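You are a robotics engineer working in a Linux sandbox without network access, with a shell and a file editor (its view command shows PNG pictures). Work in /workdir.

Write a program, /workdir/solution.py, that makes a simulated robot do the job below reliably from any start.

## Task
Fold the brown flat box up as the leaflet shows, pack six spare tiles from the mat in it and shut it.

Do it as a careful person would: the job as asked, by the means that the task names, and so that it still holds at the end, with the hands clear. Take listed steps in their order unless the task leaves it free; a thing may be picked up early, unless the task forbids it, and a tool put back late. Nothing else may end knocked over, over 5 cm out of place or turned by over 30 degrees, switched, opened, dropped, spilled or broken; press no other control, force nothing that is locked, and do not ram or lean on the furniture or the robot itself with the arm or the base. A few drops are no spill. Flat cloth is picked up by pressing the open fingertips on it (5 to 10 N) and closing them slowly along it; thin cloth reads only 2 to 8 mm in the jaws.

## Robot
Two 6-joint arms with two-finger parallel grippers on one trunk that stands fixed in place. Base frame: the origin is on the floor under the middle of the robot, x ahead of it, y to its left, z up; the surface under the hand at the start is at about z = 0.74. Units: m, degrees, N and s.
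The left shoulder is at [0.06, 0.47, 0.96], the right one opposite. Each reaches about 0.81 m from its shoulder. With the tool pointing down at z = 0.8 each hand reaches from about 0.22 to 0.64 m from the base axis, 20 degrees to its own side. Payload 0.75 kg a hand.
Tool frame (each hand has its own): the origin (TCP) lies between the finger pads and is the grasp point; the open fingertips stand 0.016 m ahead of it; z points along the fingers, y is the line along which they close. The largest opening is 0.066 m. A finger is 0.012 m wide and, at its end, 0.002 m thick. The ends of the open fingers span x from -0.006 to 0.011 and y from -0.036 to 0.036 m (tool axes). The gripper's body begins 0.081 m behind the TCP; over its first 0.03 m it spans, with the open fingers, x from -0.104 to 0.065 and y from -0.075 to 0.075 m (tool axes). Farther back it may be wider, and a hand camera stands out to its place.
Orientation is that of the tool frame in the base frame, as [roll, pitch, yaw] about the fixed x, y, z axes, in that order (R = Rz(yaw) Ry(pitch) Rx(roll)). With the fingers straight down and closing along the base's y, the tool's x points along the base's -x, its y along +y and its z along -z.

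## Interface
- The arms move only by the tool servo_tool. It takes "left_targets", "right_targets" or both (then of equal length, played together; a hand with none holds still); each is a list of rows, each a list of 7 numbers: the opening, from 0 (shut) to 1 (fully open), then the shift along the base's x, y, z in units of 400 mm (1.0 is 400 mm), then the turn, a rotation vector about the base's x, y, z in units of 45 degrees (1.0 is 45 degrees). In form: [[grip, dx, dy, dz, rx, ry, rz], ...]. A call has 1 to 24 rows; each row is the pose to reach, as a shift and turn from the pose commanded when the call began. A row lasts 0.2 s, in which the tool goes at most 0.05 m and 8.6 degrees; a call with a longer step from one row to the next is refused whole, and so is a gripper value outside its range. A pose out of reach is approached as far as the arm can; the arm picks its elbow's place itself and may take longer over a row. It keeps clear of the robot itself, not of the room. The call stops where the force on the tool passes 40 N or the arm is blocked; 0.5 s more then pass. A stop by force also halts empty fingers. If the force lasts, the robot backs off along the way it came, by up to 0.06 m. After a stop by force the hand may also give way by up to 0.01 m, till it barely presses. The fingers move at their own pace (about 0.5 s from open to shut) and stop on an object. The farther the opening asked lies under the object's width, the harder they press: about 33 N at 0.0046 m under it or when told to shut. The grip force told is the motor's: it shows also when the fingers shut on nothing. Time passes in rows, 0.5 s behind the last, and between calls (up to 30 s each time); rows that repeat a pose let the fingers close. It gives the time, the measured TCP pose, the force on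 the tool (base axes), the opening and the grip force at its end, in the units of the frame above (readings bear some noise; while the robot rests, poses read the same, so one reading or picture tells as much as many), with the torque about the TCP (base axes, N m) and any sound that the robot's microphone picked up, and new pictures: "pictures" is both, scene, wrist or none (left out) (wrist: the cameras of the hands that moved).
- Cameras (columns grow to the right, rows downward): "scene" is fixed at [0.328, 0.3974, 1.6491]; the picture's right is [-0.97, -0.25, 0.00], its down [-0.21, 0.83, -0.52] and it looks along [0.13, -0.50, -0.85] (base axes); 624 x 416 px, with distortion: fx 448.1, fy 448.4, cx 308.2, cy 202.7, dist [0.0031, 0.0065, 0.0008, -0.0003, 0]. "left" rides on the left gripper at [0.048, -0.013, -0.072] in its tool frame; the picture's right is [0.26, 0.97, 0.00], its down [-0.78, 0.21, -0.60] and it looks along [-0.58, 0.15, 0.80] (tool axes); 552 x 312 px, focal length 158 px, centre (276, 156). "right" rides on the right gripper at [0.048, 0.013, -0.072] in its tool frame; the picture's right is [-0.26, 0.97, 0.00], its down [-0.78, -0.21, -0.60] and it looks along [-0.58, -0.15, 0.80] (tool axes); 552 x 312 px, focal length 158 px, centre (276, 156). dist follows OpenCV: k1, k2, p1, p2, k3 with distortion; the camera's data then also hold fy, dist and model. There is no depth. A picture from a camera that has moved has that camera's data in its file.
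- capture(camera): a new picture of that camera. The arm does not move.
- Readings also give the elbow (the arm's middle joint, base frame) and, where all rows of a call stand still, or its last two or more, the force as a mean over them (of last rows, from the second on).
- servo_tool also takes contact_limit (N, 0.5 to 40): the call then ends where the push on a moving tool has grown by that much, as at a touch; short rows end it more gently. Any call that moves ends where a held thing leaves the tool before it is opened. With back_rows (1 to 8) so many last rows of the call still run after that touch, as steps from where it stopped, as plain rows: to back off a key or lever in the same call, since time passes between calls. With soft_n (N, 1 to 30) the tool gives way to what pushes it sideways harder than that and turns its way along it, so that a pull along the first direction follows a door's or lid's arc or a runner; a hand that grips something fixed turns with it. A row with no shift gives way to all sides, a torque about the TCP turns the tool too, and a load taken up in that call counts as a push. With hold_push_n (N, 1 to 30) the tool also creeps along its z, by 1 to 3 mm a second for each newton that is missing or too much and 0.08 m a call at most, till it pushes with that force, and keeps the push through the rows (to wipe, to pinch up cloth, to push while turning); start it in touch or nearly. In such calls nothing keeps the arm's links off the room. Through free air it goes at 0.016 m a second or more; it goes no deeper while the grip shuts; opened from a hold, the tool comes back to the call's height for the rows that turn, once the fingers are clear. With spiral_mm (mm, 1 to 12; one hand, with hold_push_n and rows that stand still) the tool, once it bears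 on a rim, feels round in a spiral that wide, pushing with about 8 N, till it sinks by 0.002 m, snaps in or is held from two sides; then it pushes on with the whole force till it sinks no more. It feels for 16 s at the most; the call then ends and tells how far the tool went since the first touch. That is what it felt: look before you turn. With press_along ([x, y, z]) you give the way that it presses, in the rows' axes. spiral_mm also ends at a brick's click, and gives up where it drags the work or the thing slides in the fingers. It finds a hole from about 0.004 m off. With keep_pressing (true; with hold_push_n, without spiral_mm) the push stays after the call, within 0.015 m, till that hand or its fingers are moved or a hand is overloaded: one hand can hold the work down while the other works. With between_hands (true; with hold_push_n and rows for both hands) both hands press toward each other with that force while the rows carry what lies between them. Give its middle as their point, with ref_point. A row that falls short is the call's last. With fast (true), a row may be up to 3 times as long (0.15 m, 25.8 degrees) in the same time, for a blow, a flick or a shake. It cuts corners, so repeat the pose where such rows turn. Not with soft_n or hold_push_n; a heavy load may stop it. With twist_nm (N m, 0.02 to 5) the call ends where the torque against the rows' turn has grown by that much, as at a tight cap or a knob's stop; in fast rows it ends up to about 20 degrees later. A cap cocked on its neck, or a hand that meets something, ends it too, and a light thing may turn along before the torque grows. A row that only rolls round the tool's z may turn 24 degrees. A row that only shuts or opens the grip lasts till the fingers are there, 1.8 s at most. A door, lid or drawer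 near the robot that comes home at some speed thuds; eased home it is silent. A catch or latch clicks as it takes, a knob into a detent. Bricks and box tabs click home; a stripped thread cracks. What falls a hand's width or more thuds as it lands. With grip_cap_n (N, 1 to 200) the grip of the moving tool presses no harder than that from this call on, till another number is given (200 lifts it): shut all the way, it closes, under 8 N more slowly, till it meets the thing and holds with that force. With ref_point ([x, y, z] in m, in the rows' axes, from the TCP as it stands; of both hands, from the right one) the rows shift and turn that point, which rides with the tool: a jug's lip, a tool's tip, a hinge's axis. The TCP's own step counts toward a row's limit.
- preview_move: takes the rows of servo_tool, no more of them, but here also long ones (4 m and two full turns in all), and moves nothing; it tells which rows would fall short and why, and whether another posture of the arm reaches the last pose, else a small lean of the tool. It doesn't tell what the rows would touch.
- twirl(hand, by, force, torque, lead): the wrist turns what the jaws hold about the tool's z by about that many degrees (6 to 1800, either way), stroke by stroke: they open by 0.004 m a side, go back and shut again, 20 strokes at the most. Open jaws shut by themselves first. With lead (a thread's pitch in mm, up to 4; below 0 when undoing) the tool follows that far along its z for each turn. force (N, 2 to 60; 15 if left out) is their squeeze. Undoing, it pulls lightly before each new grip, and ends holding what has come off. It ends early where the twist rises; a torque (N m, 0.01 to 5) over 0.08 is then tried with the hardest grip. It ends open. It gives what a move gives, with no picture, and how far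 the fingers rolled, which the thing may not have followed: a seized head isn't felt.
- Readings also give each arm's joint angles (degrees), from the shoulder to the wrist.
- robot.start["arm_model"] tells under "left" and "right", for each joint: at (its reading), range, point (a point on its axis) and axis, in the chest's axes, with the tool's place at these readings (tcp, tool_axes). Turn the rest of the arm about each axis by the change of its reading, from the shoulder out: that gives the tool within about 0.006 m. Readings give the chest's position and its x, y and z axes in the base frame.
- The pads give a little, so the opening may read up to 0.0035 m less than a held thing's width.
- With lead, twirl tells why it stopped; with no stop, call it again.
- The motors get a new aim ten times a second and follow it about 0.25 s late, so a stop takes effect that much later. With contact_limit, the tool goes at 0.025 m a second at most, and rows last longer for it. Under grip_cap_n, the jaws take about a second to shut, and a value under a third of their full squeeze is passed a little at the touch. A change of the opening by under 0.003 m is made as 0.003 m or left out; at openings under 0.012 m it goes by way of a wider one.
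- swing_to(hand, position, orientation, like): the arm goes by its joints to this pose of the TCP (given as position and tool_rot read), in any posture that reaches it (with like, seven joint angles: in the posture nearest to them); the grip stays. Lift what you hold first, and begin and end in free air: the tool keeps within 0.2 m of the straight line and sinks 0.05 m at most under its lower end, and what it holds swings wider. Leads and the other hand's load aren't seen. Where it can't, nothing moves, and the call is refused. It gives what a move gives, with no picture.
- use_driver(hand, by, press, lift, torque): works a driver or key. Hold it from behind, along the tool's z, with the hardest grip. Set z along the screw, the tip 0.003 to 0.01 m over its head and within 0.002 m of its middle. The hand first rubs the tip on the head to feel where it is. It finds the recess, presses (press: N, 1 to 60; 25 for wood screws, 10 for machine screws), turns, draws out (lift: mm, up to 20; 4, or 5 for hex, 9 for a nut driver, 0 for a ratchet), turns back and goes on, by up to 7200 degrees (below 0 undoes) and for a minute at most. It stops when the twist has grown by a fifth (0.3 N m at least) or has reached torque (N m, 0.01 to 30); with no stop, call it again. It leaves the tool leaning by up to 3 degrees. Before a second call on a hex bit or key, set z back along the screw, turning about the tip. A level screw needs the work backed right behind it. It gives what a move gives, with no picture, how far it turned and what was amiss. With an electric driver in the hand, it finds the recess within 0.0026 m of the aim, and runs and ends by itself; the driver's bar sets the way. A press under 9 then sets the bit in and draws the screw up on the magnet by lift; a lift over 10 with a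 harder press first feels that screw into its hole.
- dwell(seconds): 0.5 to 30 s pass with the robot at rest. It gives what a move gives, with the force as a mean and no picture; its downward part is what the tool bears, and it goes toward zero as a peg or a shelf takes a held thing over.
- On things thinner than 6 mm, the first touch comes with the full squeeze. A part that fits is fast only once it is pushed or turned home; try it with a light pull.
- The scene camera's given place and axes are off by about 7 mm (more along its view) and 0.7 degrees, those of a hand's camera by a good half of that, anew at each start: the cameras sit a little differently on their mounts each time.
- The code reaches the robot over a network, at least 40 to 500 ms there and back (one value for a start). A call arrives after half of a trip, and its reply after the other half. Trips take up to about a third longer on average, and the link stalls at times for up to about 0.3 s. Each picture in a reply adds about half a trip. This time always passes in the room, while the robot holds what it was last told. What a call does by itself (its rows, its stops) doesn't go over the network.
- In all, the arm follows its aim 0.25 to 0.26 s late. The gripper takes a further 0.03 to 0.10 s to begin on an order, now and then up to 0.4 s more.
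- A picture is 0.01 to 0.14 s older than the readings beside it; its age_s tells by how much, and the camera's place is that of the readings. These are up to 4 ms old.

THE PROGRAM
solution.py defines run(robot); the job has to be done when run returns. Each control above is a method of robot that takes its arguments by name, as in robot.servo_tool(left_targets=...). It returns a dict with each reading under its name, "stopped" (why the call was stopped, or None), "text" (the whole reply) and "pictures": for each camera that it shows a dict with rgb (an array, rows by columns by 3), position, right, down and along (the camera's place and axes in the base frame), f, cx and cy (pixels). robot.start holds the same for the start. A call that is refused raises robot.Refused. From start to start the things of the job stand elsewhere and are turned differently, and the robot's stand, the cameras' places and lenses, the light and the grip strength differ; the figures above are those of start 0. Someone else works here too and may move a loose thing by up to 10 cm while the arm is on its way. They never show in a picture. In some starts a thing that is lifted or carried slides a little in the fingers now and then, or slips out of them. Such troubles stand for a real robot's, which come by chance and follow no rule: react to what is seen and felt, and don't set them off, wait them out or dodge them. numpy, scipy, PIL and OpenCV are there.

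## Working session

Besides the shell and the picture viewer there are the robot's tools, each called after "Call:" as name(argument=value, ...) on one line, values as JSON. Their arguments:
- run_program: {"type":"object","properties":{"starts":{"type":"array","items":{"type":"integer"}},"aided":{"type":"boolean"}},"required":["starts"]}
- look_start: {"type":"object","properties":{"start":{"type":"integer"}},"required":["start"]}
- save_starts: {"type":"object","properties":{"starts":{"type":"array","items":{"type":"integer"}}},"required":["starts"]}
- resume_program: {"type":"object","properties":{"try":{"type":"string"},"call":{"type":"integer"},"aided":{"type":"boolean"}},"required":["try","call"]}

Start 0 reads:
t: 0.0
left_position: [0.3876, 0.156, 0.977]
left_tool_rot: [179.6, -0.5, 179.9]
left_force: [-0.2, 1.1, 0.8]
left_ft_torque: [-0.01, 0.02, -0.02]
left_finger_gap: 0.066
left_grasp_force: 0.1
left_joint angles: [43.7, 20.2, 0.0, 78.3, 0.0, 82.2, 43.6]
left_elbow: [0.175, 0.3599, 1.2211]
right_position: [0.3301, -0.1284, 1.0581]
right_tool_rot: [-179.5, -0.5, -179.8]
right_force: [0.2, -0.5, 0.3]
right_ft_torque: [-0.02, 0.02, 0.0]
right_finger_gap: 0.066
right_grasp_force: 0.0
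right_joint angles: [51.6, 15.9, 0.0, 69.3, 0.1, 95.6, 51.4]
right_elbow: [0.1461, -0.3612, 1.2321]
chest position: [0.0, 0.0001, 0.9601]
chest axes: [[1.0, -0.0004, 0.0], [0.0004, 1.0, 0.0], [0.0, 0.0, 1.0]]
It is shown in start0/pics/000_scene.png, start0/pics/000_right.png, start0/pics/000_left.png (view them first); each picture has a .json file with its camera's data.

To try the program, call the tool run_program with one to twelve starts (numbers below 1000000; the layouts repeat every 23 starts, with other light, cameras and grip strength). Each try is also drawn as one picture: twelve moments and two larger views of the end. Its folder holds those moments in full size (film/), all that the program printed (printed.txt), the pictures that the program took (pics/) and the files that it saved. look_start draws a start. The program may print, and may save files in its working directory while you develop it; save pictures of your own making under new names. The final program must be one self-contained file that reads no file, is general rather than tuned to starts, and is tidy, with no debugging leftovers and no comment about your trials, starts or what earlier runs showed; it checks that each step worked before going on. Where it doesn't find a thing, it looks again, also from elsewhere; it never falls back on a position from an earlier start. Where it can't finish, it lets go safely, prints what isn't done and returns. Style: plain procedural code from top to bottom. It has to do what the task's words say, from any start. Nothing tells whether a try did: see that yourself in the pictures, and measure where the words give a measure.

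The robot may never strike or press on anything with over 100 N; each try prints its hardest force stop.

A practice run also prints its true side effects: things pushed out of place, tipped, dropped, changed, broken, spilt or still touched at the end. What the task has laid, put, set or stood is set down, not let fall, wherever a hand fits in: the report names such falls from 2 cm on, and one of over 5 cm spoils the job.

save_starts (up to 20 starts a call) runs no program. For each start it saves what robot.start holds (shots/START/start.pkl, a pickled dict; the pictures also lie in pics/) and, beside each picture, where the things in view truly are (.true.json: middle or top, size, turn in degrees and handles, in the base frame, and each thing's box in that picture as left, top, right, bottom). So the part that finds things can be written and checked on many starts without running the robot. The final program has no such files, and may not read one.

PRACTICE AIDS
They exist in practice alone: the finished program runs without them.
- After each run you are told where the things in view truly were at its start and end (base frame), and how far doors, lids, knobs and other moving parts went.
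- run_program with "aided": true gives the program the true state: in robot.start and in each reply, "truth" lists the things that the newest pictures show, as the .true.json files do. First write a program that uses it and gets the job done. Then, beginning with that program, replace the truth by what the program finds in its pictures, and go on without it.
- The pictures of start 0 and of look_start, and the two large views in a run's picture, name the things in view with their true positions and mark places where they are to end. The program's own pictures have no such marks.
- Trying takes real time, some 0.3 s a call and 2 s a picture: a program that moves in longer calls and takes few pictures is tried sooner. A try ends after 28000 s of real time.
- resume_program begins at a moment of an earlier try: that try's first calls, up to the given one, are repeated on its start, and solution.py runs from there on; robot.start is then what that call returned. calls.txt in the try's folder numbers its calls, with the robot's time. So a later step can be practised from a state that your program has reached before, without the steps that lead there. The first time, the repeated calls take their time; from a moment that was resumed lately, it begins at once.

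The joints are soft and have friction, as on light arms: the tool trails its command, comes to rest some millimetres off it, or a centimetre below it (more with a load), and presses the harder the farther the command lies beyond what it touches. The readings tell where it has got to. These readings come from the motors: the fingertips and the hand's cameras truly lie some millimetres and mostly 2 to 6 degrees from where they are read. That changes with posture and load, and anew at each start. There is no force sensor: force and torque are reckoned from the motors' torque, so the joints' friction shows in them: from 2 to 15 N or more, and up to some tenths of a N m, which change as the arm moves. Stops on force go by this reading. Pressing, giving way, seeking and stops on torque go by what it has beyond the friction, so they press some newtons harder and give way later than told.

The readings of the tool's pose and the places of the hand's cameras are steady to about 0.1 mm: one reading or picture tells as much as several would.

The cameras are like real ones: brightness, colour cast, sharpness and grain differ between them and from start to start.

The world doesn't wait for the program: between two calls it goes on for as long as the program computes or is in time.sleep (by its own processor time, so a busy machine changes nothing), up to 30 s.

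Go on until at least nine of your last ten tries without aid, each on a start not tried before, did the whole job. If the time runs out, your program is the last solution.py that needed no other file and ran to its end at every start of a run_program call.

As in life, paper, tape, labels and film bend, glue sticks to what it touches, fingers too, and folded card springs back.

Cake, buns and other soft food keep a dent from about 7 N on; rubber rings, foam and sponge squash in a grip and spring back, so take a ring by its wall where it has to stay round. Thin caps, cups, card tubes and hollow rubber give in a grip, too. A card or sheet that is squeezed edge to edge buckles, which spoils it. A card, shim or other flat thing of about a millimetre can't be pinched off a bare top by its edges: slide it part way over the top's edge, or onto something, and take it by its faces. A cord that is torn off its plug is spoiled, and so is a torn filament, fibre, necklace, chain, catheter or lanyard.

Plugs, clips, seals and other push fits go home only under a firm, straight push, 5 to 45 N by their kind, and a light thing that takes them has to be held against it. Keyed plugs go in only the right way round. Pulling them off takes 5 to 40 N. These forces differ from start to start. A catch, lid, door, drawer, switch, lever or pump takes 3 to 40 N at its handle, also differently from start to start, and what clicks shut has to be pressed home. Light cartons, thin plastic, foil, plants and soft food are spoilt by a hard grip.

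```bash
cd /workdir; ls -laR . | head -50; cat start0/pics/*.json; nproc; free -g; python3 -V
```

```text
.:
total 16
drwxr-xr-x  4 agent agent 4096 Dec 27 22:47 .
drwxr-xr-x 22 root  root  4096 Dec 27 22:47 ..
drwxr-xr-x  2 agent agent 4096 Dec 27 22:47 pics
drwxr-xr-x  3 agent agent 4096 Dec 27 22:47 start0

./pics:
total 8
drwxr-xr-x 2 agent agent 4096 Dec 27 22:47 .
drwxr-xr-x 4 agent agent 4096 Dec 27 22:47 ..

./start0:
total 12
drwxr-xr-x 3 agent agent 4096 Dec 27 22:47 .
drwxr-xr-x 4 agent agent 4096 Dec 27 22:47 ..
drwxr-xr-x 2 agent agent 4096 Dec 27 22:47 pics

./start0/pics:
total 1000
drwxr-xr-x 2 agent agent   4096 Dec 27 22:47 .
drwxr-xr-x 3 agent agent   4096 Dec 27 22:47 ..
-rw-r--r-- 1 agent agent    196 Jan  1  1970 000_left.json
-rw-r--r-- 1 agent agent 282577 Jan  1  1970 000_left.png
-rw-r--r-- 1 agent agent    201 Jan  1  1970 000_right.json
-rw-r--r-- 1 agent agent 314713 Jan  1  1970 000_right.png
-rw-r--r-- 1 agent agent    275 Jan  1  1970 000_scene.json
-rw-r--r-- 1 agent agent 401574 Jan  1  1970 000_scene.png
{"position": [0.3406, 0.143, 1.0508], "right": [-0.2547, 0.967, 0.0092], "down": [0.7816, 0.2003, 0.5908], "along": [0.5694, 0.1576, -0.8067], "f": 157.8, "cx": 276.0, "cy": 156.0, "age_s": 0.028}{"position": [0.2833, -0.1151, 1.1298], "right": [0.2529, 0.9674, -0.0111], "down": [0.7819, -0.1975, 0.5913], "along": [0.5699, -0.1581, -0.8063], "f": 157.8, "cx": 276.0, "cy": 156.0, "age_s": 0.026}{"position": [0.328, 0.3974, 1.6491], "right": [-0.9691, -0.2468, 0.0], "down": [-0.2107, 0.8272, -0.521], "along": [0.1286, -0.5048, -0.8536], "f": 448.1, "cx": 308.2, "cy": 202.7, "fy": 448.4, "dist": [0.0031, 0.0065, 0.0008, -0.0003, 0], "model": "radial", "age_s": 0.054}2
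               total        used        free      shared  buff/cache   available
Mem:               3           0           3           0           0           3
Swap:              0           0           0
Python 3.13.15
```

View /workdir/start0/pics/000_scene.png

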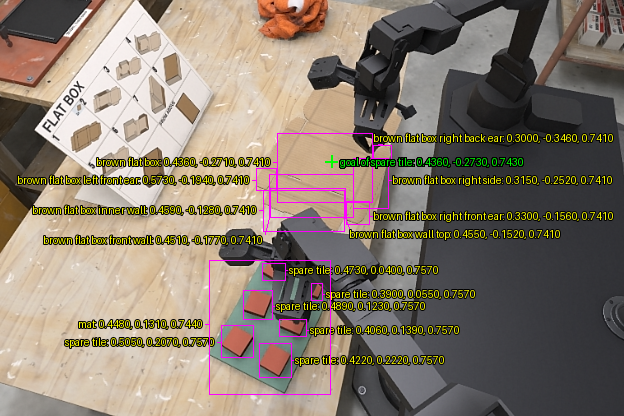

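View /workdir/start0/pics/000_right.png

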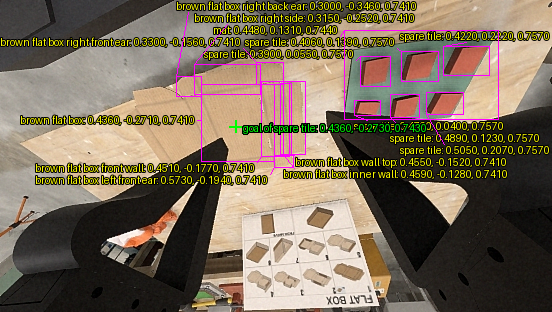

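View /workdir/start0/pics/000_left.png

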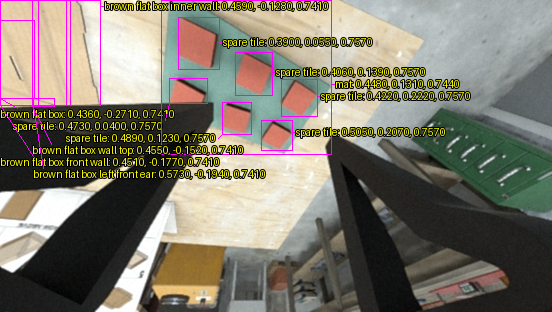

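Call:
save_starts(starts=[0,1,2,3,4,5,6,7,8,9,10,11])

```text
shots/0: start.pkl, pics/000_scene.true.json, pics/000_right.true.json, pics/000_left.true.json
shots/1: start.pkl, pics/000_scene.true.json, pics/000_right.true.json, pics/000_left.true.json
shots/2: start.pkl, pics/000_scene.true.json, pics/000_right.true.json, pics/000_left.true.json
shots/3: start.pkl, pics/000_scene.true.json, pics/000_right.true.json, pics/000_left.true.json
shots/4: start.pkl, pics/000_scene.true.json, pics/000_right.true.json, pics/000_left.true.json
shots/5: start.pkl, pics/000_scene.true.json, pics/000_right.true.json, pics/000_left.true.json
shots/6: start.pkl, pics/000_scene.true.json, pics/000_right.true.json, pics/000_left.true.json
shots/7: start.pkl, pics/000_scene.true.json, pics/000_right.true.json, pics/000_left.true.json
shots/8: start.pkl, pics/000_scene.true.json, pics/000_right.true.json, pics/000_left.true.json
shots/9: start.pkl, pics/000_scene.true.json, pics/000_right.true.json, pics/000_left.true.json
shots/10: start.pkl, pics/000_scene.true.json, pics/000_right.true.json, pics/000_left.true.json
shots/11: start.pkl, pics/000_scene.true.json, pics/000_right.true.json, pics/000_left.true.json
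```

Call:
save_starts(starts=[12,13,14,15,16,17,18,19,20,21,22])

```text
shots/12: start.pkl, pics/000_scene.true.json, pics/000_right.true.json, pics/000_left.true.json
shots/13: start.pkl, pics/000_scene.true.json, pics/000_right.true.json, pics/000_left.true.json
shots/14: start.pkl, pics/000_scene.true.json, pics/000_right.true.json, pics/000_left.true.json
shots/15: start.pkl, pics/000_scene.true.json, pics/000_right.true.json, pics/000_left.true.json
shots/16: start.pkl, pics/000_scene.true.json, pics/000_right.true.json, pics/000_left.true.json
shots/17: start.pkl, pics/000_scene.true.json, pics/000_right.true.json, pics/000_left.true.json
shots/18: start.pkl, pics/000_scene.true.json, pics/000_right.true.json, pics/000_left.true.json
shots/19: start.pkl, pics/000_scene.true.json, pics/000_right.true.json, pics/000_left.true.json
shots/20: start.pkl, pics/000_scene.true.json, pics/000_right.true.json, pics/000_left.true.json
shots/21: start.pkl, pics/000_scene.true.json, pics/000_right.true.json, pics/000_left.true.json
shots/22: start.pkl, pics/000_scene.true.json, pics/000_right.true.json, pics/000_left.true.json
```

```bash
cd /workdir; ls shots/0 shots/0/pics; cat shots/0/pics/000_scene.true.json; echo; cat shots/0/pics/000_right.true.json; python3 -c "
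import pickle
d=pickle.load(open('shots/0/start.pkl','rb'))
for k,v in d.items():
    if k=='pictures':
        for c,p in v.items(): print(c,{a:(b if a!='rgb' else b.shape) for a,b in p.items()})
    else: print(k,':',v)
"; pip list 2>/dev/null
```

```text
shots/0:
pics
start.pkl

shots/0/pics:
000_left.json
000_left.png
000_left.true.json
000_right.json
000_right.png
000_right.true.json
000_scene.json
000_scene.png
000_scene.true.json
{"time_s": 0.0, "things": [{"name": "brown flat box", "centre": [0.436, -0.271, 0.741], "size": [0.203, 0.148, 0.003], "yaw": 171.0, "tilt": 0, "foot_top_z": [0.74, 0.743], "box": [277, 133, 372, 202]}, {"name": "spare tile", "centre": [0.39, 0.055, 0.757], "size": [0.045, 0.045, 0.018], "yaw": -7.0, "tilt": 0, "foot_top_z": [0.748, 0.766], "box": [311, 283, 322, 300]}, {"name": "brown flat box inside", "top": [0.436, -0.273, 0.743], "size": [0.176, 0.111], "yaw": 171.0}, {"name": "spare tile", "centre": [0.473, 0.04, 0.757], "size": [0.045, 0.045, 0.018], "yaw": -17.0, "tilt": 0, "foot_top_z": [0.748, 0.766], "box": [262, 263, 285, 280]}, {"name": "spare tile", "centre": [0.489, 0.123, 0.757], "size": [0.045, 0.045, 0.018], "yaw": -4.0, "tilt": 0, "foot_top_z": [0.748, 0.766], "box": [243, 290, 272, 319]}, {"name": "spare tile", "centre": [0.505, 0.207, 0.757], "size": [0.045, 0.045, 0.018], "yaw": -16.0, "tilt": 0, "foot_top_z": [0.748, 0.766], "box": [221, 325, 253, 357]}, {"name": "spare tile", "centre": [0.406, 0.139, 0.757], "size": [0.045, 0.045, 0.018], "yaw": -9.0, "tilt": 0, "foot_top_z": [0.748, 0.766], "box": [279, 319, 306, 336]}, {"name": "spare tile", "centre": [0.422, 0.222, 0.757], "size": [0.045, 0.045, 0.018], "yaw": -14.0, "tilt": 0, "foot_top_z": [0.748, 0.766], "box": [259, 343, 291, 377]}, {"name": "mat", "centre":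 [0.448, 0.131, 0.744], "size": [0.17, 0.26, 0.008], "yaw": -11.0, "tilt": 0, "foot_top_z": [0.74, 0.748], "box": [209, 260, 330, 394]}, {"name": "brown flat box right front ear", "centre": [0.33, -0.156, 0.741], "handles": [[0.337, -0.136, 0.741]], "moves": "turns", "axis": [0.99, -0.15, 0.0], "pivot": [0.325, -0.182, 0.741], "now": -0.0, "shut_open": [90.0, 0.0], "box": [346, 201, 369, 224]}, {"name": "brown flat box right side", "centre": [0.315, -0.252, 0.741], "moves": "turns", "axis": [0.15, 0.99, 0.0], "pivot": [0.336, -0.255, 0.741], "now": 0.0, "shut_open": [90.0, 0.0], "box": [353, 158, 388, 208]}, {"name": "brown flat box wall top", "centre": [0.455, -0.152, 0.741], "moves": "turns", "axis": [0.99, -0.15, 0.0], "pivot": [0.454, -0.156, 0.741], "now": -0.0, "shut_open": [90.0, 0.0], "box": [270, 188, 345, 217]}, {"name": "brown flat box inner wall", "centre": [0.459, -0.128, 0.741], "handles": [[0.461, -0.115, 0.741]], "moves": "turns", "axis": [0.99, -0.15, 0.0], "pivot": [0.455, -0.149, 0.741], "now": 0.0, "shut_open": [90.0, 0.0], "box": [263, 190, 344, 231]}, {"name": "brown flat box front wall", "centre": [0.451, -0.177, 0.741], "moves": "turns", "axis": [0.99, -0.15, 0.0], "pivot": [0.448, -0.198, 0.741], "now": -0.0, "shut_open": [90.0, 0.0], "box": [269, 174, 353, 217]}, {"name": "brown flat box right back ear", "centre": [0.3, -0.346, 0.741], "handles": [[0.301, -0.365, 0.741]], "moves": "turns", "axis": [-0.99, 0.15, 0.0], "pivot": [0.303, -0.322, 0.741], "now": 0.0, "shut_open": [90.0, 0.0], "box": [373, 145, 391, 163]}, {"name": "brown flat box left front ear", "centre": [0.573, -0.194, 0.741], "handles": [[0.567, -0.172, 0.741]], "moves": "turns", "axis": [0.99, -0.15, 0.0], "pivot": [0.569, -0.221, 0.741], "now": -0.0, "shut_open": [90.0, 0.0], "box":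 [256, 168, 276, 190]}]}
{"time_s": 0.0, "things": [{"name": "brown flat box", "centre": [0.436, -0.271, 0.741], "size": [0.203, 0.148, 0.003], "yaw": 171.0, "tilt": 0, "foot_top_z": [0.74, 0.743], "box": [201, 84, 274, 161]}, {"name": "spare tile", "centre": [0.39, 0.055, 0.757], "size": [0.045, 0.045, 0.018], "yaw": -7.0, "tilt": 0, "foot_top_z": [0.748, 0.766], "box": [360, 56, 390, 86]}, {"name": "brown flat box inside", "top": [0.436, -0.273, 0.743], "size": [0.176, 0.111], "yaw": 171.0}, {"name": "spare tile", "centre": [0.473, 0.04, 0.757], "size": [0.045, 0.045, 0.018], "yaw": -17.0, "tilt": 0, "foot_top_z": [0.748, 0.766], "box": [354, 100, 380, 115]}, {"name": "spare tile", "centre": [0.489, 0.123, 0.757], "size": [0.045, 0.045, 0.018], "yaw": -4.0, "tilt": 0, "foot_top_z": [0.748, 0.766], "box": [390, 94, 419, 117]}, {"name": "spare tile", "centre": [0.505, 0.207, 0.757], "size": [0.045, 0.045, 0.018], "yaw": -16.0, "tilt": 0, "foot_top_z": [0.748, 0.766], "box": [426, 92, 463, 114]}, {"name": "spare tile", "centre": [0.406, 0.139, 0.757], "size": [0.045, 0.045, 0.018], "yaw": -9.0, "tilt": 0, "foot_top_z": [0.748, 0.766], "box": [401, 51, 438, 81]}, {"name": "spare tile", "centre": [0.422, 0.222, 0.757], "size": [0.045, 0.045, 0.018], "yaw": -14.0, "tilt": 0, "foot_top_z": [0.748, 0.766], "box": [443, 46, 489, 75]}, {"name": "mat", "centre": [0.448, 0.131, 0.744], "size": [0.17, 0.26, 0.008], "yaw": -11.0, "tilt": 0, "foot_top_z": [0.74, 0.748], "box": [344, 30, 498, 119]}, {"name": "brown flat box right front ear", "centre": [0.33, -0.156, 0.741], "handles": [[0.337, -0.136, 0.741]], "moves": "turns", "axis": [0.99, -0.15, 0.0], "pivot": [0.325, -0.182, 0.741], "now": -0.0, "shut_open": [90.0, 0.0], "box": [256, 62, 283, 84]}, {"name": "brown flat box right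 side", "centre": [0.315, -0.252, 0.741], "moves": "turns", "axis": [0.15, 0.99, 0.0], "pivot": [0.336, -0.255, 0.741], "now": 0.0, "shut_open": [90.0, 0.0], "box": [194, 64, 260, 94]}, {"name": "brown flat box wall top", "centre": [0.455, -0.152, 0.741], "moves": "turns", "axis": [0.99, -0.15, 0.0], "pivot": [0.454, -0.156, 0.741], "now": -0.0, "shut_open": [90.0, 0.0], "box": [280, 83, 291, 154]}, {"name": "brown flat box inner wall", "centre": [0.459, -0.128, 0.741], "handles": [[0.461, -0.115, 0.741]], "moves": "turns", "axis": [0.99, -0.15, 0.0], "pivot": [0.455, -0.149, 0.741], "now": 0.0, "shut_open": [90.0, 0.0], "box": [283, 81, 305, 154]}, {"name": "brown flat box front wall", "centre": [0.451, -0.177, 0.741], "moves": "turns", "axis": [0.99, -0.15, 0.0], "pivot": [0.448, -0.198, 0.741], "now": -0.0, "shut_open": [90.0, 0.0], "box": [261, 81, 289, 156]}, {"name": "brown flat box right back ear", "centre": [0.3, -0.346, 0.741], "handles": [[0.301, -0.365, 0.741]], "moves": "turns", "axis": [-0.99, 0.15, 0.0], "pivot": [0.303, -0.322, 0.741], "now": 0.0, "shut_open": [90.0, 0.0], "box": [176, 76, 201, 96]}, {"name": "brown flat box left front ear", "centre": [0.573, -0.194, 0.741], "handles": [[0.567, -0.172, 0.741]], "moves": "turns", "axis": [0.99, -0.15, 0.0], "pivot": [0.569, -0.221, 0.741], "now": -0.0, "shut_open": [90.0, 0.0], "box": [274, 155, 293, 167]}]}stopped : None
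text : t: 0.0
left_position: [0.3876, 0.156, 0.977]
left_tool_rot: [179.6, -0.5, 179.9]
left_force: [-0.2, 1.1, 0.8]
left_ft_torque: [-0.01, 0.02, -0.02]
left_finger_gap: 0.066
left_grasp_force: 0.1
left_joint angles: [43.7, 20.2, 0.0, 78.3, 0.0, 82.2, 43.6]
left_elbow: [0.175, 0.3599, 1.2211]
right_position: [0.3301, -0.1284, 1.0581]
right_tool_rot: [-179.5, -0.5, -179.8]
right_force: [0.2, -0.5, 0.3]
right_ft_torque: [-0.02, 0.02, 0.0]
right_finger_gap: 0.066
right_grasp_force: 0.0
right_joint angles: [51.6, 15.9, 0.0, 69.3, 0.1, 95.6, 51.4]
right_elbow: [0.1461, -0.3612, 1.2321]
chest position: [0.0, 0.0001, 0.9601]
chest axes: [[1.0, -0.0004, 0.0], [0.0004, 1.0, 0.0], [0.0, 0.0, 1.0]]
t : 0.0
left_position : [0.3876, 0.156, 0.977]
left_tool_rot : [179.6, -0.5, 179.9]
left_force : [-0.2, 1.1, 0.8]
left_ft_torque : [-0.01, 0.02, -0.02]
left_finger_gap : 0.066
left_grasp_force : 0.1
left_joint angles : [43.7, 20.2, 0.0, 78.3, 0.0, 82.2, 43.6]
left_elbow : [0.175, 0.3599, 1.2211]
right_position : [0.3301, -0.1284, 1.0581]
right_tool_rot : [-179.5, -0.5, -179.8]
right_force : [0.2, -0.5, 0.3]
right_ft_torque : [-0.02, 0.02, 0.0]
right_finger_gap : 0.066
right_grasp_force : 0.0
right_joint angles : [51.6, 15.9, 0.0, 69.3, 0.1, 95.6, 51.4]
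right_elbow : [0.1461, -0.3612, 1.2321]
chest position : [0.0, 0.0001, 0.9601]
chest axes : [[1.0, -0.0004, 0.0], [0.0004, 1.0, 0.0], [0.0, 0.0, 1.0]]
scene {'position': array([0.328 , 0.3974, 1.6491]), 'right': array([-0.9691, -0.2468,  0.    ]), 'down': array([-0.2107,  0.8272, -0.521 ]), 'along': array([ 0.1286, -0.5048, -0.8536]), 'f': 448.1, 'cx': 308.2, 'cy': 202.7, 'fy': 448.4, 'dist': array([ 0.0031,  0.0065,  0.0008, -0.0003,  0.    ]), 'model': 'radial', 'age_s': 0.054, 'rgb': (416, 624, 3)}
right {'position': array([ 0.2833, -0.1151,  1.1298]), 'right': array([ 0.2529,  0.9674, -0.0111]), 'down': array([ 0.7819, -0.1975,  0.5913]), 'along': array([ 0.5699, -0.1581, -0.8063]), 'f': 157.8, 'cx': 276.0, 'cy': 156.0, 'age_s': 0.026, 'rgb': (312, 552, 3)}
left {'position': array([0.3406, 0.143 , 1.0508]), 'right': array([-0.2547,  0.967 ,  0.0092]), 'down': array([0.7816, 0.2003, 0.5908]), 'along': array([ 0.5694,  0.1576, -0.8067]), 'f': 157.8, 'cx': 276.0, 'cy': 156.0, 'age_s': 0.028, 'rgb': (312, 552, 3)}
arm_model : {'left': {'at': [43.75, 20.17, 0.0, 78.34, 0.05, 82.18, 43.62], 'range': [[-175.0, 175.0], [-104.0, 70.0], [0.0, 0.0], [2.0, 178.0], [-175.0, 175.0], [-105.0, 126.0], [-175.0, 175.0]], 'point': [[0.06, 0.47, -0.048], [0.06, 0.47, 0.0], [0.06, 0.47, 0.0], [0.1751, 0.3598, 0.2611], [0.318, 0.223, 0.2315], [0.3895, 0.1547, 0.2167], [0.3885, 0.1555, 0.1119]], 'axis': [[0.0, 0.0, -1.0], [0.6915, 0.7224, 0.0], [0.0, 0.0, 0.0], [0.6915, 0.7224, 0.0], [-0.7145, 0.6838, 0.148], [0.6914, 0.7225, -0.0008], [0.0093, -0.0078, 0.9999]], 'slides': [False, False, False, False, False, False, False], 'tcp': [0.3877, 0.1562, 0.0169], 'tool_axes': [[-1.0, 0.0013, 0.0085], [0.0013, 1.0, 0.0078], [-0.0085, 0.0078, -0.9999]]}, 'right': {'at': [51.63, 15.86, 0.0, 69.27, 0.11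, 95.56, 51.41], 'range': [[-175.0, 175.0], [-104.0, 70.0], [0.0, 0.0], [2.0, 178.0], [-175.0, 175.0], [-105.0, 126.0], [-175.0, 175.0]], 'point': [[0.06, -0.47, -0.0481], [0.06, -0.47, 0.0], [0.06, -0.47, 0.0], [0.1465, -0.3608, 0.2723], [0.2702, -0.2046, 0.2893], [0.332, -0.1265, 0.2978], [0.3311, -0.1273, 0.193]], 'axis': [[0.0, 0.0, 1.0], [-0.784, 0.6208, 0.0], [0.0, 0.0, 0.0], [-0.784, 0.6208, 0.0], [0.6185, 0.7812, 0.0849], [-0.7841, 0.6206, 0.0018], [-0.0089, -0.0083, -0.9999]], 'slides': [False, False, False, False, False, False, False], 'tcp': [0.3303, -0.1281, 0.098], 'tool_axes': [[-1.0, -0.0032, 0.0082], [-0.0032, 1.0, -0.0083], [-0.0081, -0.0083, -0.9999]]}}
```

```bash
cd /workdir; mkdir -p v; python3 -c "
import pickle,cv2,numpy as np
ims=[]
for s in range(23):
    d=pickle.load(open(f'shots/{s}/start.pkl','rb'))
    im=d['pictures']['scene']['rgb'][:,:,::-1].copy()
    cv2.putText(im,str(s),(5,25),0,1,(0,0,255),2)
    ims.append(im)
ims.append(ims[0]*0)
for k in range(4):
    cv2.imwrite(f'v/sc{k}.png',np.vstack([np.hstack(ims[k*6+r*3:k*6+r*3+3]) for r in range(2)]))
d=pickle.load(open('shots/0/start.pkl','rb'))
cv2.imwrite('v/a.png',cv2.resize(d['pictures']['scene']['rgb'][:,:,::-1],None,fx=3,fy=3,interpolation=cv2.INTER_CUBIC))
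cv2.imwrite('v/b.png',cv2.resize(d['pictures']['right']['rgb'][:,:,::-1],None,fx=3,fy=3,interpolation=cv2.INTER_CUBIC))
"; python3 -c "import numpy,scipy,cv2,PIL;print(numpy.__version__,scipy.__version__,cv2.__version__)"; python3 -c "import matplotlib"; python3 -c "import mujoco"; which gcc g++
```

```text
2.3.5 1.16.1 4.12.0Traceback (most recent call last):
  File "<string>", line 1, in <module>
    import matplotlib
ModuleNotFoundError: No module named 'matplotlib'
which: no gcc in (/usr/local/sbin:/usr/local/bin:/usr/sbin:/usr/bin:/sbin:/bin)
which: no g++ in (/usr/local/sbin:/usr/local/bin:/usr/sbin:/usr/bin:/sbin:/bin)
```

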